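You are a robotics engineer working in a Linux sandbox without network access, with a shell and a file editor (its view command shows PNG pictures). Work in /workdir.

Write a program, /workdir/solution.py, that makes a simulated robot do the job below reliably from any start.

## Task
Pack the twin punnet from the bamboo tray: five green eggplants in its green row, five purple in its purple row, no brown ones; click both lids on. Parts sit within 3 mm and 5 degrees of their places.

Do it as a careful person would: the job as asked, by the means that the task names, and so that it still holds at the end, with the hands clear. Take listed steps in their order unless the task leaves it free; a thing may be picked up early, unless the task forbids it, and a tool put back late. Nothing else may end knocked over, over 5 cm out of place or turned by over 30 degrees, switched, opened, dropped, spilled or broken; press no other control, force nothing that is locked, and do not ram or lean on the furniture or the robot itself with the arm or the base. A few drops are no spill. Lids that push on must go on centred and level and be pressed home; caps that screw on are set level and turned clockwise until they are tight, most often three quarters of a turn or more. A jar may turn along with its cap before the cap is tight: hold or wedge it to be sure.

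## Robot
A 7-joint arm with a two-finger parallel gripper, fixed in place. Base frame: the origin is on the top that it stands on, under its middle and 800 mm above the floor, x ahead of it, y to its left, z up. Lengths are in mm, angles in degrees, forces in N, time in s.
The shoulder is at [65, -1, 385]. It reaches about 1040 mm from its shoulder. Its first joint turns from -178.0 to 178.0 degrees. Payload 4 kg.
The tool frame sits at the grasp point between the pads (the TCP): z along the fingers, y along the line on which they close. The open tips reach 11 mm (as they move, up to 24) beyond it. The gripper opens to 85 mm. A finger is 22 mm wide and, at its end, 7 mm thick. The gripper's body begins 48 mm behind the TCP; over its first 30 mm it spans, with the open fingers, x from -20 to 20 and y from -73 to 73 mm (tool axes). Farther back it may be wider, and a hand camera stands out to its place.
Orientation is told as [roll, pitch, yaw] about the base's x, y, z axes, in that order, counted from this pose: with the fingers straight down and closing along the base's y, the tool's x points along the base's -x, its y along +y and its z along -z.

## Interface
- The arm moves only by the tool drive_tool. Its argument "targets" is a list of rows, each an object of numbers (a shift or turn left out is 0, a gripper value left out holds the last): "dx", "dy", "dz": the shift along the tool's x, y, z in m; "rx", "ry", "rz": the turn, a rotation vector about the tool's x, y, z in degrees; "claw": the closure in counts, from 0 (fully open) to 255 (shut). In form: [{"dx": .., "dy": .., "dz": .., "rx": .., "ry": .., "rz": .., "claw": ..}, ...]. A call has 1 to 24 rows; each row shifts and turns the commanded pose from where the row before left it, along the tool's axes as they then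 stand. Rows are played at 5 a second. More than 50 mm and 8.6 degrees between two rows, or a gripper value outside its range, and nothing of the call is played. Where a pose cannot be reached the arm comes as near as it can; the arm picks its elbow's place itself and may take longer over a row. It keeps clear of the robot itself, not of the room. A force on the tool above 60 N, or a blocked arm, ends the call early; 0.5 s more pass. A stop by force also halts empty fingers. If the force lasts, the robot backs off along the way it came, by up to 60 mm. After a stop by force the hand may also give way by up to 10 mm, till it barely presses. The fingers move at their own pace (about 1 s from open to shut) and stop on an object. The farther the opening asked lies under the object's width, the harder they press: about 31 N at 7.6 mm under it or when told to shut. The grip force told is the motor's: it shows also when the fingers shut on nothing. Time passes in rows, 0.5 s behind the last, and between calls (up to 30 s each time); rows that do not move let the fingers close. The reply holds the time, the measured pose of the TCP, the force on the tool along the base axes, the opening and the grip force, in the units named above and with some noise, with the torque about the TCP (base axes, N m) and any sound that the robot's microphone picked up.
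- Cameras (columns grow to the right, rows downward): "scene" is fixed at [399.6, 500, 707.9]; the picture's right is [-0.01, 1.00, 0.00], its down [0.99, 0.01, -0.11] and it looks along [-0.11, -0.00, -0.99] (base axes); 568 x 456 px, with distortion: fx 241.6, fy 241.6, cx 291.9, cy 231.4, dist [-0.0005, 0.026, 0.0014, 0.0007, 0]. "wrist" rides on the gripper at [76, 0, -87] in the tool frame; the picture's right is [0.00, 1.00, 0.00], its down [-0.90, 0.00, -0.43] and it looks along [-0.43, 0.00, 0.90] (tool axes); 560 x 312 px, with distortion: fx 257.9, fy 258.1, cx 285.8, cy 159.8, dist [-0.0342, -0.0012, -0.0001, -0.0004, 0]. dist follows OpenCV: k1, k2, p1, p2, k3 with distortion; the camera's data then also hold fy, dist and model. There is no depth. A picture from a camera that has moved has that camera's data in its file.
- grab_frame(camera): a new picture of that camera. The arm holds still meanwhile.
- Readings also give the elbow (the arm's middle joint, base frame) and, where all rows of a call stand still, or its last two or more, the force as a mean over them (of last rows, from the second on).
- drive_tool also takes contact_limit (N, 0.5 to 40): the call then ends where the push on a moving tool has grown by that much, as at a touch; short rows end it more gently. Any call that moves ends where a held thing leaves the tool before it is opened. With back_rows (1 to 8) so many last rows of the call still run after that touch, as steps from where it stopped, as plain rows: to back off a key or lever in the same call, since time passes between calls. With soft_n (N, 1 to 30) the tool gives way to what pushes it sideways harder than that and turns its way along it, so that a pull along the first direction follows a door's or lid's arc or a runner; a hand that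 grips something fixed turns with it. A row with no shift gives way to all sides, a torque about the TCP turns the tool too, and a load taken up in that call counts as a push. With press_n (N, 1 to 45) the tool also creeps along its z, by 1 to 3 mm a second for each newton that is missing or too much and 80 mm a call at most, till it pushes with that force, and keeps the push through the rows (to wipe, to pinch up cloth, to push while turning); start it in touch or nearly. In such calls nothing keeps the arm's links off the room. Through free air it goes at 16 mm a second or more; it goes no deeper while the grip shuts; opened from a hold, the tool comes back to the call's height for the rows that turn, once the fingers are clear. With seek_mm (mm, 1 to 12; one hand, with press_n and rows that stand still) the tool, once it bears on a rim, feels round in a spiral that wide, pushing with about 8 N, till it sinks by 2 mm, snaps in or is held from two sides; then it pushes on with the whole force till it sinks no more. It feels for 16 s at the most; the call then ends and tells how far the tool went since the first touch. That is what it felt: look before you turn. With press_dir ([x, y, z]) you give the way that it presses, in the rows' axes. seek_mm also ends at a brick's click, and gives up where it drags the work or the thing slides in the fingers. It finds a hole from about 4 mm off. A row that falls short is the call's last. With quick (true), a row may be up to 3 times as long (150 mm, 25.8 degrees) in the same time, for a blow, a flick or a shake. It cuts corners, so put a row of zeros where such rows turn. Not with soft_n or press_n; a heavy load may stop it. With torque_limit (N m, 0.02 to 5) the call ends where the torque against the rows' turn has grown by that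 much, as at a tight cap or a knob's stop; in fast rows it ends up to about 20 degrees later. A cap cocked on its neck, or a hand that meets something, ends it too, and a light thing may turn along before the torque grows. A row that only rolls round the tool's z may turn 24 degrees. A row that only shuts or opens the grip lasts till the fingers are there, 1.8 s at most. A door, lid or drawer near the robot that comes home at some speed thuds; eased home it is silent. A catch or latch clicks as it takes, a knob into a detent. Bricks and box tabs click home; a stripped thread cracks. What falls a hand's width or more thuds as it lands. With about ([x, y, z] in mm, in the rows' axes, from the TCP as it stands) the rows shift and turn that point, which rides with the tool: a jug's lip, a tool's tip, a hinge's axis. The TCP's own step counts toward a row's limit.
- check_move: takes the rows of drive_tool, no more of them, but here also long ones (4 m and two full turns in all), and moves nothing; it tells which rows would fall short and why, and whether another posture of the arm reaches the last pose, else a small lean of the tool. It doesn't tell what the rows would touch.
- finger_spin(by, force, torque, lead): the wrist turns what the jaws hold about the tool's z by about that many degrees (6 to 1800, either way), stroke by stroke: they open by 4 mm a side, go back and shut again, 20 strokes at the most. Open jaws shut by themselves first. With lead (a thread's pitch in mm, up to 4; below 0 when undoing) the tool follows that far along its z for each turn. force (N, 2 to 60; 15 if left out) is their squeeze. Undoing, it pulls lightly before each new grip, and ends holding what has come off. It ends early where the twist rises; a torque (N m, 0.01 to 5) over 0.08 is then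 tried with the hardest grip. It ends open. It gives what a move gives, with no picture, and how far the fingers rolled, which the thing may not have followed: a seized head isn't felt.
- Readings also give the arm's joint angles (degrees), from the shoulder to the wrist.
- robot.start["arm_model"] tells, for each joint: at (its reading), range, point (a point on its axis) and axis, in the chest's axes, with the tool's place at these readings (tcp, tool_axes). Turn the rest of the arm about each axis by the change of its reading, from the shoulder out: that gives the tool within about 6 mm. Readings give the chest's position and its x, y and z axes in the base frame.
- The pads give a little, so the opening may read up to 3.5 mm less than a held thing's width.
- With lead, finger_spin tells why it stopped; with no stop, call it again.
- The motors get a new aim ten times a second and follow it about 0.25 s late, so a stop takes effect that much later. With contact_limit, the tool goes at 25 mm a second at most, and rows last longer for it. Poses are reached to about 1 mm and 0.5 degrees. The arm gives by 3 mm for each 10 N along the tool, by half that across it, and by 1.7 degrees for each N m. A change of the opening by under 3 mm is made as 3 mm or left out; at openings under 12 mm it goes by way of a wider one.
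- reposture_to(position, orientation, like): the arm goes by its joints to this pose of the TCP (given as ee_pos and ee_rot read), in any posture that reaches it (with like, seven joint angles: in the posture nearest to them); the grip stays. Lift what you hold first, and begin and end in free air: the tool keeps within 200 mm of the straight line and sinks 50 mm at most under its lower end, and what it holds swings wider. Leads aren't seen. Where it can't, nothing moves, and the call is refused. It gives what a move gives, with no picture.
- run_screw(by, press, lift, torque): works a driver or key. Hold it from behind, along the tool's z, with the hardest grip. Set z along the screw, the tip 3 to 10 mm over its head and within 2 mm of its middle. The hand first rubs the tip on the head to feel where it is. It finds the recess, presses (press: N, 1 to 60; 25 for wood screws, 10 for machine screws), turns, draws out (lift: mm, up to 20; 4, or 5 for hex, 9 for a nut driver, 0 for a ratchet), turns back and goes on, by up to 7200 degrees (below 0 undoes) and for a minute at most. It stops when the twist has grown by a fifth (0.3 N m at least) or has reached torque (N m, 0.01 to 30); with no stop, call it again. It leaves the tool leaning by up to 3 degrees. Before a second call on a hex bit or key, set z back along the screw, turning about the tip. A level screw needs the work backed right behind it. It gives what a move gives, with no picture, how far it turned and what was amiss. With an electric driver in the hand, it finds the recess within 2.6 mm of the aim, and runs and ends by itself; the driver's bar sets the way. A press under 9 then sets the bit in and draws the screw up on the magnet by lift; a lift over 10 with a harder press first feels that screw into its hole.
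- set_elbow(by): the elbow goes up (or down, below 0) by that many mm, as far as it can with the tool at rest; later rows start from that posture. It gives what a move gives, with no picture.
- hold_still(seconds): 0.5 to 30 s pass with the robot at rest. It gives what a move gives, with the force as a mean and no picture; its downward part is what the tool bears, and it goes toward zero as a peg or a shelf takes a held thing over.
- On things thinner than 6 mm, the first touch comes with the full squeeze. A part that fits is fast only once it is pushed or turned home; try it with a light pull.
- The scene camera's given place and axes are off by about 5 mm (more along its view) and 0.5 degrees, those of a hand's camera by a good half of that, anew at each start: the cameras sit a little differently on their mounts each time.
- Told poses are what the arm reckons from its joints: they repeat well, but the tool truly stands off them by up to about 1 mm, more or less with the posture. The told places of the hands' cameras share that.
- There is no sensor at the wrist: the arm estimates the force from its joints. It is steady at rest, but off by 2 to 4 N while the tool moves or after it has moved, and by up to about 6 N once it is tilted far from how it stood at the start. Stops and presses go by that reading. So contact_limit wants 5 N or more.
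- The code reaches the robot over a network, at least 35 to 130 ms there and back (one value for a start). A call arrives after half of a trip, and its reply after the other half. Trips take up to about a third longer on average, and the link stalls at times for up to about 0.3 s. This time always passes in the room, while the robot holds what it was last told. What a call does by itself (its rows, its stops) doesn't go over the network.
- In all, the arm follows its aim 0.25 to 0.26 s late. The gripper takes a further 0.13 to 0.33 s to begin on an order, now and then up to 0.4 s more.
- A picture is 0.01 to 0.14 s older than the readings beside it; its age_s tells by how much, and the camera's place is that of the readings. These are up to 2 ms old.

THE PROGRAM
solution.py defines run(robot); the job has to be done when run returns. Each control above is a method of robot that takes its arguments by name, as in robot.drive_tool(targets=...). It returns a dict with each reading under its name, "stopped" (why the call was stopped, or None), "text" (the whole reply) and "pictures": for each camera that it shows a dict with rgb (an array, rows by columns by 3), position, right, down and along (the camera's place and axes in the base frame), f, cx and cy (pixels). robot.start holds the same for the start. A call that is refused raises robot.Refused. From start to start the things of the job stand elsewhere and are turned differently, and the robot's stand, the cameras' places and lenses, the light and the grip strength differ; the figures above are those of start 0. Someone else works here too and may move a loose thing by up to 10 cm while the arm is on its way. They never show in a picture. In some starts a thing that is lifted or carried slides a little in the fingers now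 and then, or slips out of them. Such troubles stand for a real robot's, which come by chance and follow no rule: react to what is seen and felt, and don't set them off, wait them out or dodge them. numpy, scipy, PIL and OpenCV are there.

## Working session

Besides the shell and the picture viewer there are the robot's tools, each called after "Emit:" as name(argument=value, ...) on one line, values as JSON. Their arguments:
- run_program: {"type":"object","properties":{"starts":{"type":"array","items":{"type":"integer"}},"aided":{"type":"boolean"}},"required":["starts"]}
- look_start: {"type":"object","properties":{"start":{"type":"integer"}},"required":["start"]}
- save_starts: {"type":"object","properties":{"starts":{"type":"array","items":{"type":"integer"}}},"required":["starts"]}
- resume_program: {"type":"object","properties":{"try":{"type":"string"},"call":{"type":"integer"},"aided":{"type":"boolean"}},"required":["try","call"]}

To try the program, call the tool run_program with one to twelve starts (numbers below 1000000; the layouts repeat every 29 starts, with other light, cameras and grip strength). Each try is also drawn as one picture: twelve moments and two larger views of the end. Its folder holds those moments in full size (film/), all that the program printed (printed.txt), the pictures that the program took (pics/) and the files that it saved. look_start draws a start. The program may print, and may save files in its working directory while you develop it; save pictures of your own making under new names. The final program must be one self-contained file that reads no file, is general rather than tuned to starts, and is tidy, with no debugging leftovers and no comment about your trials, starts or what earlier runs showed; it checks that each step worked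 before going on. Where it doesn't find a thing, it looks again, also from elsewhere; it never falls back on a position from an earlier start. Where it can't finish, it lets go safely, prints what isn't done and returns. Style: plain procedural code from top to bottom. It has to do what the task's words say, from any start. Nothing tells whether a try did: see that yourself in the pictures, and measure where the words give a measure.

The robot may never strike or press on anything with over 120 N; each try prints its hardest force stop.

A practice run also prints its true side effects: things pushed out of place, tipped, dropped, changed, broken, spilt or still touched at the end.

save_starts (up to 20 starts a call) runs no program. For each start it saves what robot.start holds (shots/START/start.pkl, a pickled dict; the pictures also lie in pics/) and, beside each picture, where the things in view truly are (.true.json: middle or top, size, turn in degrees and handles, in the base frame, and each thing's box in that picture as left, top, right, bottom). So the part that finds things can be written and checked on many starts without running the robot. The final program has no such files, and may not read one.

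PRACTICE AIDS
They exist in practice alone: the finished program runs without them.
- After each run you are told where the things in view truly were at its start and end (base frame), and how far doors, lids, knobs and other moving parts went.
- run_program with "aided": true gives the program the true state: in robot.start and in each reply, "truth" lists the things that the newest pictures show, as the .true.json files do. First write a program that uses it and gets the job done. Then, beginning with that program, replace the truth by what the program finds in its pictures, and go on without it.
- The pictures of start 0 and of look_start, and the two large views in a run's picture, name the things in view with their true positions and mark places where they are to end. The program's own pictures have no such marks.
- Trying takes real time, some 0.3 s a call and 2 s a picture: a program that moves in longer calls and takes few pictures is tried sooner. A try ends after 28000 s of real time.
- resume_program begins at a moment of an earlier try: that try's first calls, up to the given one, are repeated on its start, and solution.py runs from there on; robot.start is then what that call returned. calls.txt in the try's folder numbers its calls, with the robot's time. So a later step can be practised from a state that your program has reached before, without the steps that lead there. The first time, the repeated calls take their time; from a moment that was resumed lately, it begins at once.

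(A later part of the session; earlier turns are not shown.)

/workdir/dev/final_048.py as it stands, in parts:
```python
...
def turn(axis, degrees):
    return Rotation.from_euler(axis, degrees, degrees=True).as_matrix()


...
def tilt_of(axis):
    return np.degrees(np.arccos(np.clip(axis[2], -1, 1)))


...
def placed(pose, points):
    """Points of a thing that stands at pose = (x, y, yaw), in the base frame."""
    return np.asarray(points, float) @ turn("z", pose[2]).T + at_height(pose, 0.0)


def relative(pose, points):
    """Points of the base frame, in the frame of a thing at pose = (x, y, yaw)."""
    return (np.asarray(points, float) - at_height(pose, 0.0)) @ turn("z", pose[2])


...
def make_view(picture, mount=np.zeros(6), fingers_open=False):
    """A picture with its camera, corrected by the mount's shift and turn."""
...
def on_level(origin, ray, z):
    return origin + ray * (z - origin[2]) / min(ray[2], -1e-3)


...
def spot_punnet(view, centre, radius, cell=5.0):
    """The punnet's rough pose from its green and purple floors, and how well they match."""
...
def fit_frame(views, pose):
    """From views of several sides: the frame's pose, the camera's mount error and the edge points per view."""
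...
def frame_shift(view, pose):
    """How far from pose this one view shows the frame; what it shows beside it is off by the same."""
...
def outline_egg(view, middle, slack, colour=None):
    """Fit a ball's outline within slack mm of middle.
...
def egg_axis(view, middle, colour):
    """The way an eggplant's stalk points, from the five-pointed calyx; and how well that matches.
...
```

View /workdir/dev/a.png

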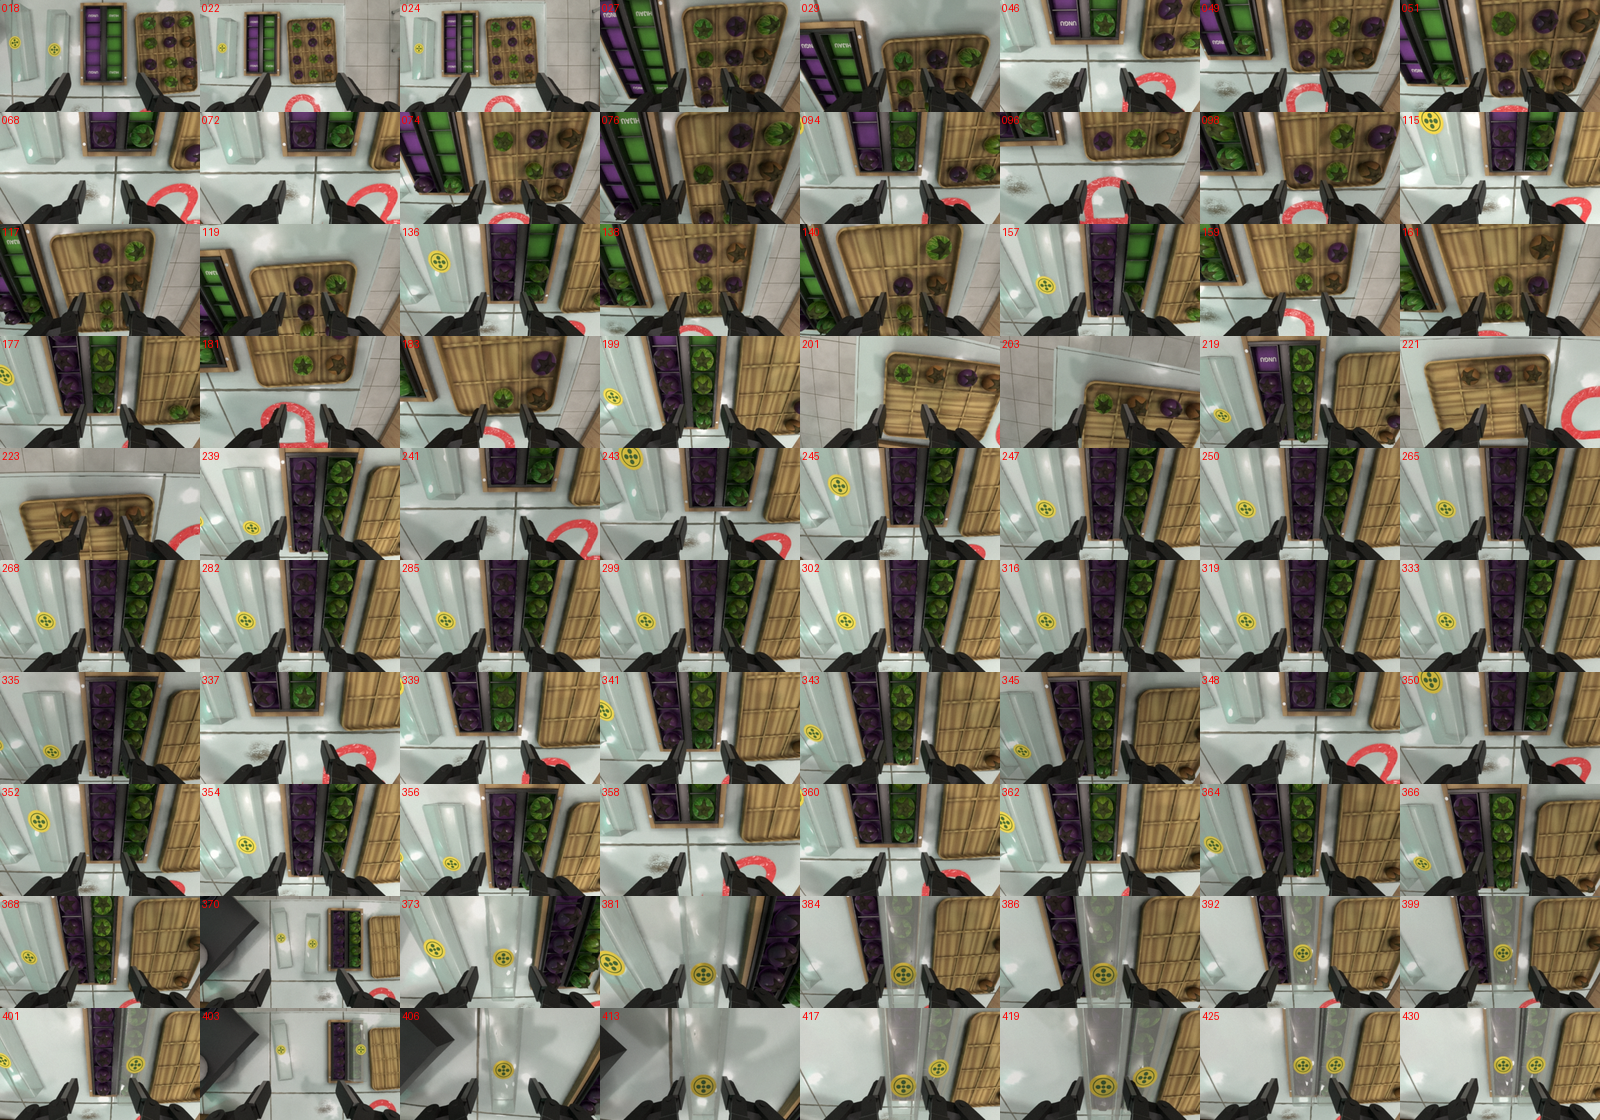

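View /workdir/dev/c.png

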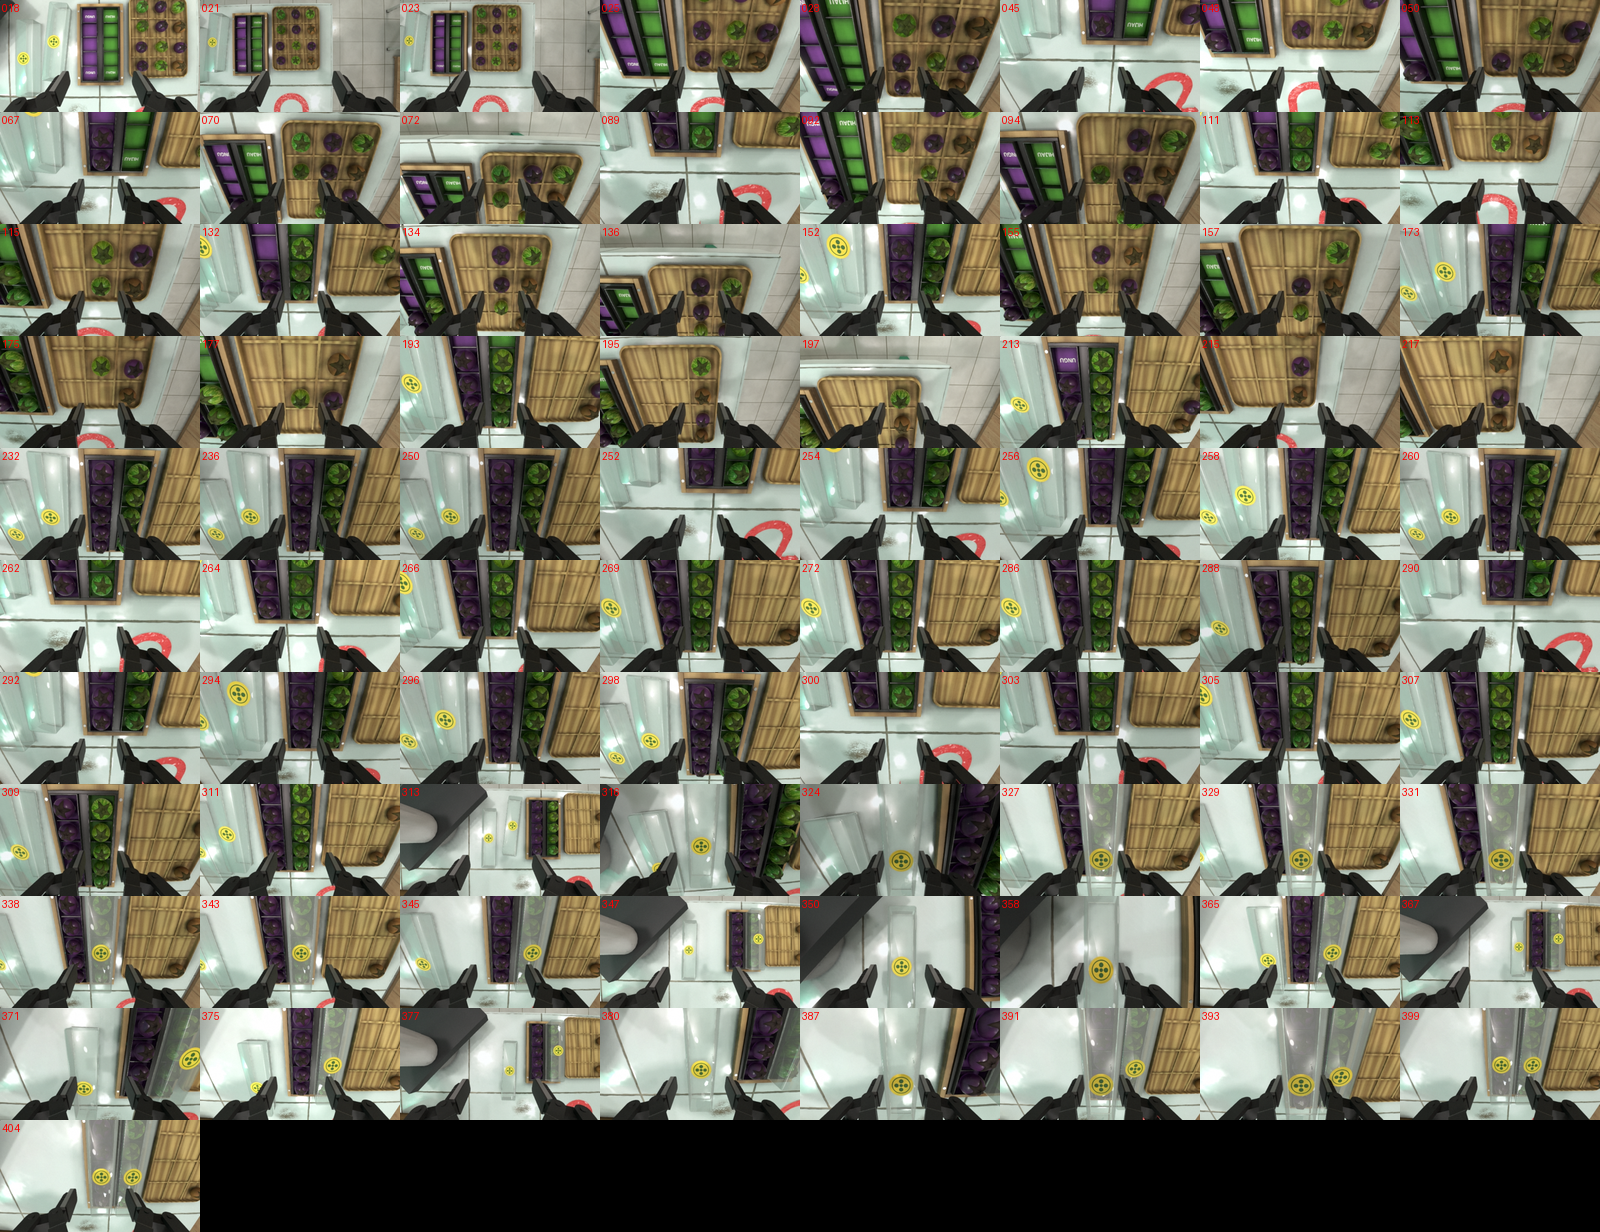

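```bash
cd /workdir && cat > dev/tilt048.py <<'E'
import sys,glob,json,numpy as np
sys.path.insert(0,'/workdir')
import importlib.util
spec=importlib.util.spec_from_file_location('S','/workdir/dev/final_048.py'); S=importlib.util.module_from_spec(spec); spec.loader.exec_module(S)
from PIL import Image
from multiprocessing import Pool
np.set_printoptions(precision=1,suppress=True,linewidth=200)
P={213:(379,403,-135),214:(379,333,-135),216:(415,368,-135),220:(344,297,-135),221:(344,298,-135),223:(379,333,-135),211:(554,17,180),212:(415,369,-135),215:(379,333,-135),217:(503,67,180),219:(504,-33,180),222:(380,332,-135)}
def load(f):
    j=json.load(open(f)); j['rgb']=np.asarray(Image.open(f[:-5]+'.png').convert('RGB')); return j
def one(s):
    p=P[s]; fs=sorted(glob.glob(f'/workdir/runs/048_start{s}/pics/*wrist.json'))
    pics=[load(f) for f in fs]
    hi=[i for i,q in enumerate(pics[:12]) if q['position'][2]>200][:8]
    views=[S.make_view(pics[i],fingers_open=True) for i in hi]
    rough,_=S.spot_punnet(views[0],np.array([p[0],p[1],0.]),150,3.0)
    pun,mount,sup=S.fit_frame(views,rough)
    last={};hist=[]
    for f,q in zip(fs,pics):
        c=np.array(q['position']); l=S.relative(pun,c)
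        if not(abs(abs(l[0])-31)<5 and 184<c[2]<192): continue
        col=1 if l[0]>0 else -1
        k=(l[1]-16.2)/42.5+2
        if abs(k-round(k))>0.15: k=(l[1]+16.2)/42.5+2
        if abs(k-round(k))>0.15: continue
        k=int(round(k)); cell=S.placed(pun,(col*31,(k-2)*42.5,30))
        v=S.make_view(q,mount); ray,share=S.outline_egg(v,cell,7); m=S.on_level(v.place,ray,30)
        st,match=S.egg_axis(v,m,col); off=(m-cell-S.frame_shift(v,pun))@S.turn('z',pun[2])
        last[col,k]=S.tilt_of(st); hist.append((f[-14:-11],col,k,round(share,2),off[:2].round(1).tolist(),round(S.tilt_of(st),1),round(match,2)))
    return s,sup,last,hist
with Pool(6) as pool:
    for s,sup,last,hist in pool.map(one,sorted(P)):
        print(s,round(sup),len(last),np.array([last[k] for k in sorted(last)]))
        if s==213: [print('    ',h) for h in hist if h[1:3]==(-1,3)]
        if s==214: [print('    ',h) for h in hist if h[1:3]==(-1,1)]
E
OMP_NUM_THREADS=1 python3 dev/tilt048.py
```

```text
/workdir/dev/final_048.py:71: RuntimeWarning: invalid value encountered in divide
  return vector / np.linalg.norm(vector, axis=-1, keepdims=True)
multiprocessing.pool.RemoteTraceback: 
"""
Traceback (most recent call last):
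  File "/workdir/dev/tilt048.py", line 28, in one
    st,match=S.egg_axis(v,m,col); off=(m-cell-S.frame_shift(v,pun))@S.turn('z',pun[2])
             ~~~~~~~~~~^^^^^^^^^
  File "/workdir/dev/final_048.py", line 375, in egg_axis
    fit = min((least_squares(misses, start, max_nfev=25) for start in starts), key=lambda fit: fit.cost)
  File "/workdir/dev/final_048.py", line 375, in <genexpr>
    fit = min((least_squares(misses, start, max_nfev=25) for start in starts), key=lambda fit: fit.cost)
               ~~~~~~~~~~~~~^^^^^^^^^^^^^^^^^^^^^^^^^^^^
ValueError: Initial guess is outside of provided bounds
"""

The above exception was the direct cause of the following exception:

Traceback (most recent call last):
  File "/workdir/dev/tilt048.py", line 32, in <module>
    for s,sup,last,hist in pool.map(one,sorted(P)):
                           ~~~~~~~~^^^^^^^^^^^^^^^
ValueError: Initial guess is outside of provided bounds
```

```bash
cd /workdir && python3 - <<'E'
import sys,glob,json,numpy as np
P={213:(379,403,-135),219:(504,-33,180)}
for s,p in P.items():
    a=np.radians(p[2]+180); R=np.array([[np.cos(a),-np.sin(a)],[np.sin(a),np.cos(a)]])
    for f in sorted(glob.glob(f'/workdir/runs/048_start{s}/pics/*wrist.json'))[:16]+sorted(glob.glob(f'/workdir/runs/048_start{s}/pics/*wrist.json'))[42:52]:
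        j=json.load(open(f)); c=np.array(j['position']); print(s,f[-14:-11],((c[:2]-p[:2])@R).round(1),c[2],end=' | ')
    print()
E
```

```text
213 000 [-224.7 -218.2] 440.1 | 213 004 [  3.4 -95.9] 358.2 | 213 006 [ -1.5 -69.8] 234.4 | 213 009 [97.7  0.4] 330.6 | 213 011 [61.   0.2] 216.2 | 213 014 [-2.2 69.5] 234.0 | 213 016 [-171.3  -50.3] 392.5 | 213 018 [ -1.5 -36.4] 292.0 | 213 022 [158.7 -46.4] 369.0 | 213 024 [160.2 -46.5] 356.9 | 213 027 [134.1  85.2] 188.7 | 213 029 [134.5 134.5] 162.8 | 213 046 [ 30.9 -67.1] 187.6 | 213 049 [136.7 -33.3] 188.4 | 213 051 [136.5  16.7] 162.8 | 213 068 [-30.8 -67.3] 187.8 | 213 243 [-30.5 -24.6] 188.3 | 213 245 [-30.8  17.7] 188.0 | 213 247 [-30.8  60. ] 187.8 | 213 250 [-30.8  59.9] 187.8 | 213 265 [-30.7  60.2] 187.8 | 213 268 [-30.8  60.3] 187.8 | 213 282 [-30.4  59.8] 188.0 | 213 285 [-30.3  60. ] 188.0 | 213 299 [-30.9  60.2] 187.4 | 213 302 [-30.9  60.2] 187.5 | 
219 000 [-156.5  397.9] 385.8 | 219 004 [   7.5 -116.2] 358.2 | 219 006 [ -4.2 -67.2] 234.3 | 219 009 [95.8  1.4] 329.3 | 219 011 [59.4  1.5] 214.5 | 219 013 [-2.4 70.6] 233.7 | 219 016 [-173.8  -48.1] 392.0 | 219 018 [ -2.6 -35.2] 292.1 | 219 020 [196.7 -45.3] 371.3 | 219 023 [198.2 -48.2] 356.1 | 219 025 [145.5 127.2] 188.4 | 219 027 [145.5 177.3] 162.0 | 219 044 [ 28.9 -69.9] 188.0 | 219 047 [145.2   8.4] 187.9 | 219 049 [145.2  58.2] 161.2 | 219 066 [-32.7 -70.2] 187.4 | 219 238 [-33.   15.6] 188.6 | 219 240 [-32.2  58. ] 187.9 | 219 242 [-31.7 100.2] 188.2 | 219 244 [ 28.8 -70.2] 188.2 | 219 246 [ 28.3 -27.3] 188.1 | 219 249 [29.3 15.2] 188.1 | 219 251 [29.5 57.6] 188.2 | 219 253 [ 29.2 100.6] 188.1 | 219 255 [29.1 75.1] 220.2 | 219 258 [-172.  -51.] 376.8 | 
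```

```bash
cd /workdir && sed -i "s/hi=\[i for i,q in enumerate(pics\[:12\]) if q\['position'\]\[2\]>200\]\[:8\]/hi=[i for i,q in enumerate(pics[:12]) if i and q['position'][2]>200][:8]/; /k=(l\[1\]+16.2)/d" dev/tilt048.py && OMP_NUM_THREADS=1 python3 dev/tilt048.py 2>&1 | tail -40
```

```text
211 112 10 [2.3 4.1 4.8 3.1 4.8 4.5 2.6 2.2 3.8 3.1]
212 125 10 [4.8 2.5 4.2 5.5 3.6 3.3 4.5 2.5 3.2 3.7]
213 123 10 [6.  2.9 3.9 6.  4.2 2.5 4.2 3.5 2.4 3.1]
     ('157', -1, 3, np.float64(0.67), [0.4, -0.6], np.float64(7.4), np.float64(0.92))
     ('247', -1, 3, np.float64(0.68), [1.0, -1.0], np.float64(8.6), np.float64(0.94))
     ('250', -1, 3, np.float64(0.71), [1.0, -1.1], np.float64(8.7), np.float64(0.94))
     ('265', -1, 3, np.float64(0.65), [3.6, 4.7], np.float64(6.6), np.float64(0.94))
     ('268', -1, 3, np.float64(0.64), [3.6, 4.7], np.float64(6.6), np.float64(0.94))
     ('282', -1, 3, np.float64(0.89), [0.2, -1.9], np.float64(14.3), np.float64(0.93))
     ('285', -1, 3, np.float64(0.88), [0.2, -1.9], np.float64(14.4), np.float64(0.92))
     ('299', -1, 3, np.float64(0.44), [4.7, 2.7], np.float64(7.1), np.float64(0.94))
     ('302', -1, 3, np.float64(0.58), [4.7, 1.1], np.float64(13.4), np.float64(0.94))
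     ('316', -1, 3, np.float64(0.6), [0.7, 4.0], np.float64(9.6), np.float64(0.94))
     ('319', -1, 3, np.float64(0.6), [0.7, 3.9], np.float64(10.1), np.float64(0.94))
     ('333', -1, 3, np.float64(0.74), [-0.6, -0.6], np.float64(6.4), np.float64(0.92))
     ('354', -1, 3, np.float64(0.75), [-0.7, -0.7], np.float64(6.0), np.float64(0.93))
214 120 10 [2.8 6.3 4.5 4.9 3.3 4.7 3.9 2.5 3.4 3.8]
     ('069', -1, 1, np.float64(0.68), [0.1, -0.7], np.float64(4.5), np.float64(0.92))
     ('238', -1, 1, np.float64(0.62), [0.4, -2.5], np.float64(12.3), np.float64(0.94))
     ('242', -1, 1, np.float64(0.53), [0.3, -0.9], np.float64(4.7), np.float64(0.94))
     ('256', -1, 1, np.float64(0.62), [1.0, 2.0], np.float64(9.7), np.float64(0.92))
     ('259', -1, 1, np.float64(0.61), [1.0, 2.3], np.float64(10.6), np.float64(0.92))
     ('273', -1, 1, np.float64(0.65), [0.4, -1.6], np.float64(5.7), np.float64(0.94))
     ('294', -1, 1, np.float64(0.64), [0.5, -1.6], np.float64(6.3), np.float64(0.93))
215 122 10 [5.9 2.8 1.8 5.8 4.  3.1 4.4 3.4 2.7 3.5]
216 118 10 [6.7 2.5 4.2 5.1 3.7 2.4 4.4 3.7 2.5 3.2]
217 121 10 [3.7 3.2 5.4 3.  3.2 4.5 2.  2.8 3.5 3.4]
219 124 10 [4.2 3.  3.2 5.4 3.8 2.6 4.3 3.5 3.2 3.7]
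220 125 10 [4.6 3.  4.6 6.5 2.8 5.6 3.2 2.9 2.8 3.6]
221 100 10 [5.1 2.5 4.1 6.4 2.6 2.7 4.4 2.4 3.1 3.8]
222 117 10 [4.8 2.9 4.1 5.3 2.8 1.7 4.5 2.8 3.  3.2]
223 122 10 [4.  1.9 4.  2.9 3.6 3.7 4.6 4.  2.6 3.9]
```

```bash
cd /workdir && cat dev/score.py; ls runs | sed 's/_start.*//' | uniq -c | tr '\n' ' '; for r in 036 039 043 044 045 046; do echo "== $r"; python3 dev/score.py $r 2>&1 | cut -c1-230; done
```

```text
"""Score aided dev runs from the last pickle's truth."""
import pickle,glob,sys,numpy as np
for d in sorted(glob.glob(f'/workdir/runs/{sys.argv[1]}_start*')):
    T=pickle.load(open(sorted(glob.glob(d+'/[0-9][0-9][0-9].pkl'))[-1],'rb'))['truth']; T=T['things'] if isinstance(T,dict) else T
    p=[t for t in T if t['name']=='twin punnet'][0]; a=np.radians(p['yaw']+180); R=np.array([[np.cos(a),-np.sin(a)],[np.sin(a),np.cos(a)]])
    E=[t for t in T if t['name']=='trimmed eggplant']; q=(np.array([e['centre'][:2] for e in E])-p['centre'][:2])@R
    o=np.hypot(abs(q[:,0])-31,q[:,1]-42.5*np.round(q[:,1]/42.5))
    print(d[-12:],len(E),'max',o.max().round(1),'tilt',max(e['tilt'] for e in E),[t['centre'][2] for t in T if t['name']=='punnet lid'],open(d+'/log.txt').read().count('heard: snap'))
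      1 002       1 004       2 005       1 006       1 007       1 008       1 009      12 010       1 011       8 012      10 013      12 014       4 015       6 016       1 017       1 018       1 019       6 020       6 021       1 022       1 023       1 024      12 025      12 026       1 027       1 028       6 029       8 030      12 031       3 032       1 033       6 034       6 035       4 036      12 037      12 038       1 039       1 040       1 041       1 042       8 043       8 044       1 045       6 046       1 047      12 048 == 036
036_start177 10 max 2.4 tilt 3 [39.0, 39.0] 2
036_start178 10 max 1.6 tilt 3 [39.0, 39.0] 2
036_start179 10 max 1.5 tilt 8 [39.0, 39.0] 2
036_start180 10 max 2.4 tilt 4 [39.0, 39.0] 2
== 039
Traceback (most recent call last):
  File "/workdir/dev/score.py", line 4, in <module>
    T=pickle.load(open(sorted(glob.glob(d+'/[0-9][0-9][0-9].pkl'))[-1],'rb'))['truth']; T=T['things'] if isinstance(T,dict) else T
                       ~~~~~~~~~~~~~~~~~~~~~~~~~~~~~~~~~~~~~~~~~~~^^^^
IndexError: list index out of range
== 043
043_start182 10 max 5.2 tilt 16 [39.0, 39.0] 2
043_start183 10 max 2.7 tilt 3 [39.0, 39.0] 2
043_start188 10 max 8.3 tilt 21 [49.0, 21.0] 0
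043_start191 10 max 2.1 tilt 3 [39.0, 39.0] 2
043_start197 10 max 1.8 tilt 3 [27.0, 21.0] 0
043_start198 10 max 3.3 tilt 12 [51.0, 21.0] 0
043_start205 10 max 1.4 tilt 3 [39.0, 39.0] 2
043_start209 10 max 5.5 tilt 14 [39.0, 39.0] 2
== 044
044_start120 10 max 1.3 tilt 3 [39.0, 39.0] 2
044_start147 10 max 1.0 tilt 3 [40.0, 21.0] 0
044_start160 10 max 1.9 tilt 3 [39.0, 39.0] 2
044_start182 10 max 2.2 tilt 3 [39.0, 39.0] 2
044_start188 10 max 4.0 tilt 12 [39.0, 39.0] 2
044_start197 10 max 1.5 tilt 3 [39.0, 39.0] 2
044_start198 10 max 2.1 tilt 3 [39.0, 39.0] 2
044_start209 10 max 4.1 tilt 12 [39.0, 39.0] 2
== 045
045_start188 10 max 3.2 tilt 3 [39.0, 40.0] 0
== 046
046_start120 10 max 1.3 tilt 3 [39.0, 39.0] 2
046_start160 10 max 7.0 tilt 16 [39.0, 39.0] 2
046_start182 10 max 5.6 tilt 129 [39.0, 39.0] 2
046_start191 10 max 2.3 tilt 3 [39.0, 39.0] 2
046_start205 10 max 2.5 tilt 3 [39.0, 39.0] 2
046_start209 10 max 6.2 tilt 16 [39.0, 39.0] 2
```

```bash
cd /workdir && for r in 029 030 034 035; do echo "== $r"; python3 dev/score.py $r 2>&1 | cut -c1-230; done; python3 - <<'E'
import pickle,glob,numpy as np
# true tilt at start and end, and measured tilt vs true tilt in aided runs
for d in sorted(glob.glob('runs/036_start*')):
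    fs=sorted(glob.glob(d+'/[0-9][0-9][0-9].pkl'))
    for f in (fs[0],fs[-1]):
        T=pickle.load(open(f,'rb'))['truth']; T=T['things'] if isinstance(T,dict) else T
        print(d[-3:],f[-7:],[(t['tilt'],t['centre'][2]) for t in T if t['name']=='trimmed eggplant'])
E
grep -B1 "^egg" runs/036_start179/log.txt | cut -c1-150 | tail -42
```

```text
== 029
Traceback (most recent call last):
  File "/workdir/dev/score.py", line 5, in <module>
    p=[t for t in T if t['name']=='twin punnet'][0]; a=np.radians(p['yaw']+180); R=np.array([[np.cos(a),-np.sin(a)],[np.sin(a),np.cos(a)]])
                  ^
TypeError: 'NoneType' object is not iterable
== 030
030_start155 10 max 2.2 tilt 3 [39.0, 39.0] 2
030_start158 10 max 2.1 tilt 3 [39.0, 39.0] 2
030_start159 10 max 2.2 tilt 3 [39.0, 39.0] 2
030_start160 10 max 1.5 tilt 3 [39.0, 39.0] 2
030_start161 10 max 1.8 tilt 3 [39.0, 39.0] 2
030_start162 10 max 2.3 tilt 3 [39.0, 39.0] 2
030_start163 10 max 1.6 tilt 3 [39.0, 39.0] 2
030_start164 10 max 2.4 tilt 3 [39.0, 39.0] 2
== 034
034_start171 10 max 2.4 tilt 3 [39.0, 39.0] 2
034_start194 10 max 2.0 tilt 3 [39.0, 39.0] 2
034_start199 10 max 1.3 tilt 3 [39.0, 39.0] 2
034_start200 10 max 1.5 tilt 3 [39.0, 39.0] 2
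034_start228 10 max 1.3 tilt 3 [39.0, 39.0] 2
034_start229 10 max 2.1 tilt 3 [39.0, 39.0] 2
== 035
035_start170 10 max 2.3 tilt 85 [39.0, 39.0] 2
035_start177 10 max 52.1 tilt 132 [21.0, 21.0] 0
035_start178 10 max 2.1 tilt 132 [39.0, 39.0] 2
035_start179 10 max 3.2 tilt 141 [39.0, 39.0] 2
035_start180 10 max 4.4 tilt 137 [39.0, 39.0] 2
035_start194 10 max 1.5 tilt 132 [39.0, 39.0] 2
177 000.pkl [(3, 24.0), (3, 24.0), (3, 24.0), (3, 24.0), (3, 24.0), (3, 24.0), (3, 24.0), (3, 24.0), (3, 24.0), (3, 24.0)]
177 269.pkl [(3, 31.0), (3, 31.0), (3, 31.0), (3, 31.0), (3, 31.0), (3, 31.0), (3, 31.0), (3, 31.0), (3, 31.0), (3, 31.0)]
178 000.pkl [(3, 24.0), (3, 24.0), (3, 24.0), (3, 24.0), (3, 24.0), (3, 24.0), (3, 24.0), (3, 24.0), (3, 24.0), (3, 24.0)]
178 233.pkl [(3, 31.0), (3, 31.0), (3, 31.0), (3, 31.0), (3, 31.0), (3, 31.0), (3, 31.0), (3, 31.0), (3, 31.0), (3, 31.0)]
179 000.pkl [(3, 24.0), (3, 24.0), (3, 24.0), (3, 24.0), (3, 24.0), (3, 24.0), (3, 24.0), (3, 24.0), (3, 24.0), (3, 24.0)]
179 188.pkl [(3, 31.0), (3, 31.0), (3, 31.0), (3, 31.0), (3, 31.0), (3, 31.0), (3, 31.0), (3, 31.0), (3, 31.0), (8, 31.0)]
180 000.pkl [(3, 24.0), (3, 24.0), (3, 24.0), (3, 24.0), (3, 24.0), (3, 24.0), (3, 24.0), (3, 24.0), (3, 24.0), (3, 24.0)]
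180 182.pkl [(3, 31.0), (3, 31.0), (4, 30.0), (3, 31.0), (3, 31.0), (3, 31.0), (3, 31.0), (3, 31.0), (3, 31.0), (3, 31.0)]
--
  pic 150 call 598 [('ant', [401.0, 356.0, 31.0], -170.0, 3)]
egg 0.90 [ 2. -1.] 3.70 0.79
--
  pic 153 call 613 [('ant', [401.0, 356.0, 31.0], -170.0, 3)]
egg 0.92 [0.4 0.7] 3.58 0.82
--
  pic 154 call 615 [('ant', [370.0, 385.0, 31.0], -11.0, 3)]
egg 0.99 [0.1 0.6] 3.15 0.80
--
  pic 155 call 617 []
egg 0.85 [-0.3 -0.6] 6.43 0.90
--
  pic 156 call 619 [('ant', [417.0, 250.0, 31.0], 29.0, 8)]
egg 0.64 [ 1.6 -0.7] 6.32 0.96
--
  pic 157 call 621 [('ant', [388.0, 282.0, 31.0], 116.0, 3)]
egg 0.74 [0.3 0.1] 5.30 0.93
--
  pic 158 call 623 [('ant', [357.0, 311.0, 31.0], 39.0, 3)]
egg 0.79 [ 0.3 -0.4] 3.54 0.95
--
  pic 159 call 625 [('ant', [327.0, 341.0, 31.0], 145.0, 3)]
egg 0.68 [ 0.7 -0.1] 3.08 0.95
--
  pic 160 call 627 []
egg 0.83 [1.7 0.5] 4.46 0.94
--
  pic 161 call 629 [('ant', [462.0, 296.0, 31.0], 30.0, 3)]
egg 0.90 [-0.  2.] 3.73 0.88
--
  pic 162 call 632 [('ant', [462.0, 296.0, 31.0], 30.0, 3)]
egg 0.89 [-0.  2.] 3.88 0.88
--
  pic 163 call 634 [('ant', [430.0, 326.0, 31.0], 93.0, 3)]
egg 0.90 [1.  0.7] 2.92 0.82
--
  pic 164 call 636 [('ant', [401.0, 356.0, 31.0], -170.0, 3)]
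egg 0.90 [0.4 0.8] 3.62 0.81
--
  pic 165 call 638 [('ant', [370.0, 385.0, 31.0], -11.0, 3)]
egg 0.99 [0.1 0.6] 3.35 0.81
```

```bash
cd /workdir && cmp solution.py dev/final_048.py && cat > solution.py <<'E'
def run(robot):
    truth = robot.grab_frame(camera="wrist")["truth"]
    things = truth["things"] if isinstance(truth, dict) else truth
    for name in ("trimmed eggplant", "punnet lid"):
        print(name, [t["tilt"] for t in things if t["name"] == name])
E
for s in 213 214 220 221 223; do tail -1 runs/048_start$s/calls.txt; done
```

```text
387 488.9 s drive_tool
356 443.4 s drive_tool
347 434.9 s drive_tool
362 466.3 s drive_tool
339 419.0 s drive_tool
```

Emit:
resume_program(try="048_start213", call=387, aided=true)

```text
start 213: the program ran to its end; ended at 489 s after 1 calls; force stops 0; side effects: none; picture: runs/049_start213/film.png
truly, at the start (base frame, mm): trimmed eggplant middle [506.0, 623.0, 24.0], turned 15.0 degrees; trimmed eggplant middle [469.0, 583.0, 24.0], turned 154.0 degrees; trimmed eggplant middle [432.0, 539.0, 24.0], turned -20.0 degrees; trimmed eggplant middle [514.0, 544.0, 24.0], turned 49.0 degrees; trimmed eggplant middle [475.0, 501.0, 24.0], turned 41.0 degrees; trimmed eggplant middle [599.0, 546.0, 24.0], turned -100.0 degrees; trimmed eggplant middle [559.0, 504.0, 24.0], turned -47.0 degrees; trimmed eggplant middle [519.0, 457.0, 24.0], turned 127.0 degrees; trimmed eggplant middle [600.0, 465.0, 24.0], turned -160.0 degrees; trimmed eggplant middle [562.0, 423.0, 24.0], turned -134.0 degrees; punnet lid middle [297.0, 295.0, 21.0], turned -137.0 degrees; punnet lid middle [202.0, 228.0, 21.0], turned -128.0 degrees; scale bowl middle [658.0, -64.0, 212.0], turned -135.0 degrees; dial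 scale cradle middle [658.0, -64.0, 185.0], slid to -0.0 (shut -2.0, open 16.0); scale needle middle [608.0, -14.0, 94.0], turned to -0.0 degrees (shut -60.0, open 410.0); zero screw middle [600.0, -121.0, 110.0], turned to 0.0 degrees (shut -150.0, open 150.0)
truly, at the end (base frame, mm): trimmed eggplant middle [342.0, 485.0, 31.0], turned 95.0 degrees; trimmed eggplant middle [358.0, 382.0, 31.0], turned 154.0 degrees; trimmed eggplant middle [462.0, 365.0, 31.0], turned -20.0 degrees; trimmed eggplant middle [327.0, 412.0, 31.0], turned 53.0 degrees; trimmed eggplant middle [432.0, 396.0, 31.0], turned 40.0 degrees; trimmed eggplant middle [298.0, 442.0, 31.0], turned -11.0 degrees; trimmed eggplant middle [401.0, 425.0, 31.0], turned -47.0 degrees; trimmed eggplant middle [417.0, 322.0, 31.0], turned 127.0 degrees; trimmed eggplant middle [370.0, 455.0, 31.0], turned -161.0 degrees; trimmed eggplant middle [387.0, 352.0, 31.0], turned -134.0 degrees; punnet lid middle [401.0, 425.0, 39.0], turned -135.0 degrees; punnet lid middle [357.0, 382.0, 39.0], turned -135.0 degrees; twin punnet middle [379.0, 403.0, 18.0], turned -135.0 degrees; bamboo tray middle [536.0, 522.0, 8.0], turned -132.0 degrees; spoiled eggplant middle [554.0, 587.0, 24.0], turned 148.0 degrees; spoiled eggplant middle [639.0, 507.0, 24.0], turned 177.0 degrees
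truly, parts that move: dial scale cradle slides from -2 (shut) to 16 (open) mm: -0 at the start, -0 to -0 on the way, -0 at the end; scale needle turns from -60 (shut) to 410 (open) degrees: -0 at the start, -0 to -0 on the way, -0 at the end; zero screw turns from -150 (shut) to 150 (open) degrees: 0 at the start, 0 to 0 on the way, 0 at the end
trimmed eggplant [3, 3, 3, 3, 3, 3, 3, 3, 3, 3]
punnet lid [0, 0]
```

Emit:
resume_program(try="048_start214", call=356, aided=true)

```text
start 214: the program ran to its end; ended at 444 s after 1 calls; force stops 0; side effects: none; picture: runs/050_start214/film.png
truly, at the start (base frame, mm): trimmed eggplant middle [531.0, 568.0, 24.0], turned 6.0 degrees; trimmed eggplant middle [488.0, 533.0, 24.0], turned 146.0 degrees; trimmed eggplant middle [445.0, 495.0, 24.0], turned -29.0 degrees; trimmed eggplant middle [527.0, 489.0, 24.0], turned 41.0 degrees; trimmed eggplant middle [483.0, 451.0, 24.0], turned 32.0 degrees; trimmed eggplant middle [612.0, 477.0, 24.0], turned -109.0 degrees; trimmed eggplant middle [566.0, 442.0, 24.0], turned -55.0 degrees; trimmed eggplant middle [519.0, 402.0, 24.0], turned 118.0 degrees; trimmed eggplant middle [600.0, 398.0, 24.0], turned -169.0 degrees; trimmed eggplant middle [557.0, 361.0, 24.0], turned -143.0 degrees; punnet lid middle [294.0, 244.0, 21.0], turned -137.0 degrees; punnet lid middle [245.0, 116.0, 21.0], turned -142.0 degrees; twin punnet middle [379.0, 332.0, 18.0], turned -135.0 degrees; scale needle middle [608.0, -85.0, 94.0], turned to -0.0 degrees (shut -60.0, open 410.0); spoiled eggplant middle [646.0, 433.0, 24.0], turned 168.0 degrees; scale bowl middle [658.0, -134.0, 212.0], turned -135.0 degrees
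truly, at the end (base frame, mm): trimmed eggplant middle [342.0, 415.0, 31.0], turned 91.0 degrees; trimmed eggplant middle [326.0, 340.0, 31.0], turned 154.0 degrees; trimmed eggplant middle [432.0, 324.0, 31.0], turned -28.0 degrees; trimmed eggplant middle [357.0, 311.0, 31.0], turned 40.0 degrees; trimmed eggplant middle [462.0, 294.0, 31.0], turned 32.0 degrees; trimmed eggplant middle [297.0, 370.0, 31.0], turned -14.0 degrees; trimmed eggplant middle [372.0, 384.0, 31.0], turned -57.0 degrees; trimmed eggplant middle [388.0, 280.0, 31.0], turned 116.0 degrees; trimmed eggplant middle [402.0, 355.0, 31.0], turned -169.0 degrees; trimmed eggplant middle [417.0, 252.0, 31.0], turned -143.0 degrees; punnet lid middle [401.0, 355.0, 39.0], turned -135.0 degrees; punnet lid middle [357.0, 311.0, 39.0], turned -135.0 degrees; twin punnet middle [379.0, 333.0, 18.0], turned -135.0 degrees; bamboo tray middle [545.0, 464.0, 8.0], turned -140.0 degrees; spoiled eggplant middle [572.0, 524.0, 24.0], turned 139.0 degrees; spoiled eggplant middle [646.0, 433.0, 24.0], turned 168.0 degrees
truly, parts that move: scale needle turns from -60 (shut) to 410 (open) degrees: -0 at the start, -0 to -0 on the way, -0 at the end
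trimmed eggplant [3, 3, 3, 3, 3, 3, 3, 3, 3, 3]
punnet lid [0, 0]
```

Emit:
resume_program(try="048_start220", call=347, aided=true)

```text
start 220: the program ran to its end; ended at 435 s after 1 calls; force stops 0; side effects: none; picture: runs/051_start220/film.png
truly, at the start (base frame, mm): trimmed eggplant middle [494.0, 526.0, 24.0], turned 11.0 degrees; trimmed eggplant middle [454.0, 488.0, 24.0], turned 150.0 degrees; trimmed eggplant middle [414.0, 448.0, 24.0], turned -24.0 degrees; trimmed eggplant middle [496.0, 447.0, 24.0], turned 45.0 degrees; trimmed eggplant middle [455.0, 406.0, 24.0], turned 37.0 degrees; trimmed eggplant middle [582.0, 442.0, 24.0], turned -104.0 degrees; trimmed eggplant middle [538.0, 404.0, 24.0], turned -51.0 degrees; trimmed eggplant middle [495.0, 360.0, 24.0], turned 123.0 degrees; trimmed eggplant middle [576.0, 362.0, 24.0], turned -164.0 degrees; trimmed eggplant middle [536.0, 322.0, 24.0], turned -138.0 degrees; punnet lid middle [259.0, 211.0, 21.0], turned -139.0 degrees; punnet lid middle [206.0, 86.0, 21.0], turned -112.0 degrees; twin punnet middle [344.0, 297.0, 18.0], turned -135.0 degrees; bamboo tray middle [517.0, 423.0, 8.0], turned -136.0 degrees; spoiled eggplant middle [539.0, 486.0, 24.0], turned 144.0 degrees; spoiled eggplant middle [619.0, 401.0, 24.0], turned 173.0 degrees
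truly, at the end (base frame, mm): trimmed eggplant middle [307.0, 379.0, 31.0], turned 11.0 degrees; trimmed eggplant middle [322.0, 276.0, 31.0], turned 151.0 degrees; trimmed eggplant middle [397.0, 289.0, 31.0], turned -24.0 degrees; trimmed eggplant middle [293.0, 306.0, 31.0], turned 45.0 degrees; trimmed eggplant middle [428.0, 259.0, 31.0], turned 37.0 degrees; trimmed eggplant middle [262.0, 335.0, 31.0], turned -104.0 degrees; trimmed eggplant middle [336.0, 349.0, 31.0], turned -51.0 degrees; trimmed eggplant middle [382.0, 215.0, 31.0], turned 122.0 degrees; trimmed eggplant middle [367.0, 320.0, 31.0], turned -164.0 degrees; trimmed eggplant middle [352.0, 244.0, 31.0], turned -138.0 degrees; punnet lid middle [366.0, 319.0, 39.0], turned -135.0 degrees; punnet lid middle [322.0, 276.0, 39.0], turned -135.0 degrees; twin punnet middle [344.0, 297.0, 18.0], turned -135.0 degrees; bamboo tray middle [517.0, 423.0, 8.0], turned -136.0 degrees; spoiled eggplant middle [539.0, 486.0, 24.0], turned 144.0 degrees; spoiled eggplant middle [619.0, 401.0, 24.0], turned 173.0 degrees
truly, parts that move: top left drawer unit drawer slides from 0 (shut) to 393 (open) mm: 0 at the start, 0 to 0 on the way, 0 at the end; top right drawer unit drawer slides from 0 (shut) to 393 (open) mm: 0 at the start, 0 to 0 on the way, 0 at the end
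trimmed eggplant [3, 3, 3, 3, 3, 3, 3, 3, 3, 3]
punnet lid [0, 0]
```

Emit:
resume_program(try="048_start221", call=362, aided=true)

```text
start 221: the program ran to its end; ended at 466 s after 1 calls; force stops 0; side effects: none; picture: runs/052_start221/film.png
truly, at the start (base frame, mm): trimmed eggplant middle [433.0, 543.0, 24.0], turned 11.0 degrees; trimmed eggplant middle [394.0, 505.0, 24.0], turned 151.0 degrees; trimmed eggplant middle [354.0, 464.0, 24.0], turned -23.0 degrees; trimmed eggplant middle [436.0, 464.0, 24.0], turned 46.0 degrees; trimmed eggplant middle [395.0, 423.0, 24.0], turned 38.0 degrees; trimmed eggplant middle [522.0, 460.0, 24.0], turned -103.0 degrees; trimmed eggplant middle [479.0, 422.0, 24.0], turned -50.0 degrees; trimmed eggplant middle [436.0, 377.0, 24.0], turned 124.0 degrees; trimmed eggplant middle [517.0, 380.0, 24.0], turned -164.0 degrees; trimmed eggplant middle [477.0, 340.0, 24.0], turned -137.0 degrees; punnet lid middle [249.0, 211.0, 21.0], turned -141.0 degrees; punnet lid middle [219.0, 116.0, 21.0], turned -136.0 degrees; twin punnet middle [344.0, 297.0, 18.0], turned -135.0 degrees
truly, at the end (base frame, mm): trimmed eggplant middle [306.0, 381.0, 31.0], turned 11.0 degrees; trimmed eggplant middle [322.0, 277.0, 31.0], turned 151.0 degrees; trimmed eggplant middle [426.0, 260.0, 31.0], turned -24.0 degrees; trimmed eggplant middle [292.0, 307.0, 31.0], turned 45.0 degrees; trimmed eggplant middle [395.0, 291.0, 31.0], turned 37.0 degrees; trimmed eggplant middle [261.0, 336.0, 31.0], turned -104.0 degrees; trimmed eggplant middle [335.0, 350.0, 31.0], turned -50.0 degrees; trimmed eggplant middle [382.0, 216.0, 31.0], turned 123.0 degrees; trimmed eggplant middle [366.0, 322.0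, 31.0], turned -163.0 degrees; trimmed eggplant middle [352.0, 247.0, 31.0], turned -137.0 degrees; punnet lid middle [366.0, 320.0, 39.0], turned -135.0 degrees; punnet lid middle [322.0, 276.0, 39.0], turned -135.0 degrees; twin punnet middle [344.0, 298.0, 18.0], turned -135.0 degrees; bamboo tray middle [457.0, 441.0, 8.0], turned -135.0 degrees; spoiled eggplant middle [478.0, 504.0, 24.0], turned 144.0 degrees; spoiled eggplant middle [559.0, 420.0, 24.0], turned 173.0 degrees
truly, parts that move: scale needle turns from -60 (shut) to 410 (open) degrees: -0 at the start, -0 to -0 on the way, -0 at the end; top left drawer unit drawer slides from 0 (shut) to 393 (open) mm: 0 at the start, 0 to 0 on the way, 0 at the end; top right drawer unit drawer slides from 0 (shut) to 393 (open) mm: 0 at the start, 0 to 0 on the way, 0 at the end
trimmed eggplant [3, 3, 3, 3, 3, 3, 3, 3, 3, 3]
punnet lid [0, 0]
```

Emit:
resume_program(try="048_start223", call=339, aided=true)

```text
start 223: the program ran to its end; ended at 419 s after 1 calls; force stops 0; side effects: none; picture: runs/053_start223/film.png
truly, at the start (base frame, mm): trimmed eggplant middle [524.0, 550.0, 24.0], turned 14.0 degrees; trimmed eggplant middle [486.0, 510.0, 24.0], turned 154.0 degrees; trimmed eggplant middle [449.0, 467.0, 24.0], turned -21.0 degrees; trimmed eggplant middle [530.0, 471.0, 24.0], turned 48.0 degrees; trimmed eggplant middle [491.0, 428.0, 24.0], turned 40.0 degrees; trimmed eggplant middle [616.0, 472.0, 24.0], turned -101.0 degrees; trimmed eggplant middle [575.0, 431.0, 24.0], turned -48.0 degrees; trimmed eggplant middle [535.0, 384.0, 24.0], turned 126.0 degrees; trimmed eggplant middle [615.0, 391.0, 24.0], turned -161.0 degrees; trimmed eggplant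 middle [577.0, 349.0, 24.0], turned -135.0 degrees; punnet lid middle [269.0, 257.0, 21.0], turned 45.0 degrees; punnet lid middle [217.0, 135.0, 21.0], turned -140.0 degrees; twin punnet middle [379.0, 332.0, 18.0], turned -135.0 degrees; scale needle middle [608.0, -85.0, 94.0], turned to -0.0 degrees (shut -60.0, open 410.0); scale bowl middle [658.0, -134.0, 212.0], turned -135.0 degrees; bamboo tray middle [552.0, 449.0, 8.0], turned -132.0 degrees
truly, at the end (base frame, mm): trimmed eggplant middle [342.0, 414.0, 31.0], turned 99.0 degrees; trimmed eggplant middle [358.0, 310.0, 31.0], turned 154.0 degrees; trimmed eggplant middle [462.0, 294.0, 31.0], turned -22.0 degrees; trimmed eggplant middle [329.0, 341.0, 31.0], turned 49.0 degrees; trimmed eggplant middle [431.0, 324.0, 31.0], turned 40.0 degrees; trimmed eggplant middle [298.0, 371.0, 31.0], turned -7.0 degrees; trimmed eggplant middle [401.0, 354.0, 31.0], turned -48.0 degrees; trimmed eggplant middle [419.0, 251.0, 31.0], turned 126.0 degrees; trimmed eggplant middle [372.0, 385.0, 31.0], turned -161.0 degrees; trimmed eggplant middle [386.0, 281.0, 31.0], turned -135.0 degrees; punnet lid middle [401.0, 355.0, 39.0], turned 45.0 degrees; punnet lid middle [358.0, 311.0, 39.0], turned -135.0 degrees; twin punnet middle [379.0, 333.0, 18.0], turned -135.0 degrees; bamboo tray middle [552.0, 449.0, 8.0], turned -132.0 degrees; spoiled eggplant middle [571.0, 513.0, 24.0], turned 147.0 degrees; spoiled eggplant middle [655.0, 433.0, 24.0], turned 176.0 degrees
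truly, parts that move: scale needle turns from -60 (shut) to 410 (open) degrees: -0 at the start, -0 to -0 on the way, -0 at the end; top left drawer unit drawer slides from 0 (shut) to 393 (open) mm: 0 at the start, 0 to 0 on the way, 0 at the end; top right drawer unit drawer slides from 0 (shut) to 393 (open) mm: 0 at the start, 0 to 0 on the way, 0 at the end
trimmed eggplant [3, 3, 3, 3, 3, 3, 3, 3, 3, 3]
punnet lid [0, 0]
```

Emit:
resume_program(try="048_start211", call=303, aided=true)

```text
start 211: the program ran to its end; ended at 382 s after 1 calls; force stops 0; side effects: none; picture: runs/054_start211/film.png
truly, at the start (base frame, mm): trimmed eggplant middle [810.0, 99.0, 24.0], turned -40.0 degrees; trimmed eggplant middle [756.0, 106.0, 24.0], turned 100.0 degrees; trimmed eggplant middle [699.0, 110.0, 24.0], turned -74.0 degrees; trimmed eggplant middle [751.0, 47.0, 24.0], turned -5.0 degrees; trimmed eggplant middle [693.0, 53.0, 24.0], turned -14.0 degrees; trimmed eggplant middle [801.0, -22.0, 24.0], turned -155.0 degrees; trimmed eggplant middle [744.0, -13.0, 24.0], turned -101.0 degrees; trimmed eggplant middle [683.0, -8.0, 24.0], turned 72.0 degrees; trimmed eggplant middle [736.0, -69.0, 24.0], turned 145.0 degrees; trimmed eggplant middle [680.0, -63.0, 24.0], turned 171.0 degrees; punnet lid middle [434.0, 15.0, 21.0], turned 179.0 degrees; punnet lid middle [303.0, 42.0, 21.0], turned 154.0 degrees; scale bowl middle [420.0, -510.0, 212.0], turned -180.0 degrees; dial scale cradle middle [420.0, -510.0, 185.0], slid to -0.0 (shut -2.0, open 16.0); scale needle middle [420.0, -440.0, 94.0], turned to -0.0 degrees (shut -60.0, open 410.0); dial scale middle [420.0, -509.0, 83.0], turned -180.0 degrees
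truly, at the end (base frame, mm): trimmed eggplant middle [585.0, 102.0, 31.0], turned 42.0 degrees; trimmed eggplant middle [523.0, 61.0, 31.0], turned 100.0 degrees; trimmed eggplant middle [583.0, -25.0, 31.0], turned -75.0 degrees; trimmed eggplant middle [523.0, 18.0, 31.0], turned -5.0 degrees; trimmed eggplant middle [585.0, -68.0, 31.0], turned -13.0 degrees; trimmed eggplant middle [522.0, 102.0, 31.0], turned -64.0 degrees; trimmed eggplant middle [584.0, 60.0, 31.0], turned -102.0 degrees; trimmed eggplant middle [522.0, -25.0, 31.0], turned 72.0 degrees; trimmed eggplant middle [585.0, 18.0, 31.0], turned 146.0 degrees; trimmed eggplant middle [523.0, -67.0, 31.0], turned 172.0 degrees; punnet lid middle [585.0, 17.0, 39.0], turned 180.0 degrees; punnet lid middle [523.0, 17.0, 39.0], turned 180.0 degrees; twin punnet middle [554.0, 17.0, 18.0], turned -180.0 degrees; bamboo tray middle [745.0, 16.0, 8.0], turned 174.0 degrees; spoiled eggplant middle [808.0, 39.0, 24.0], turned 93.0 degrees; spoiled eggplant middle [793.0, -77.0, 24.0], turned 122.0 degrees
truly, parts that move: dial scale cradle slides from -2 (shut) to 16 (open) mm: -0 at the start, -0 to -0 on the way, -0 at the end; scale needle turns from -60 (shut) to 410 (open) degrees: -0 at the start, -0 to -0 on the way, -0 at the end; top left drawer unit drawer slides from 0 (shut) to 393 (open) mm: 0 at the start, 0 to 0 on the way, 0 at the end; top right drawer unit drawer slides from 0 (shut) to 393 (open) mm: 0 at the start, 0 to 0 on the way, 0 at the end
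trimmed eggplant [3, 3, 3, 3, 3, 3, 3, 3, 3, 3]
punnet lid [0, 0]
```

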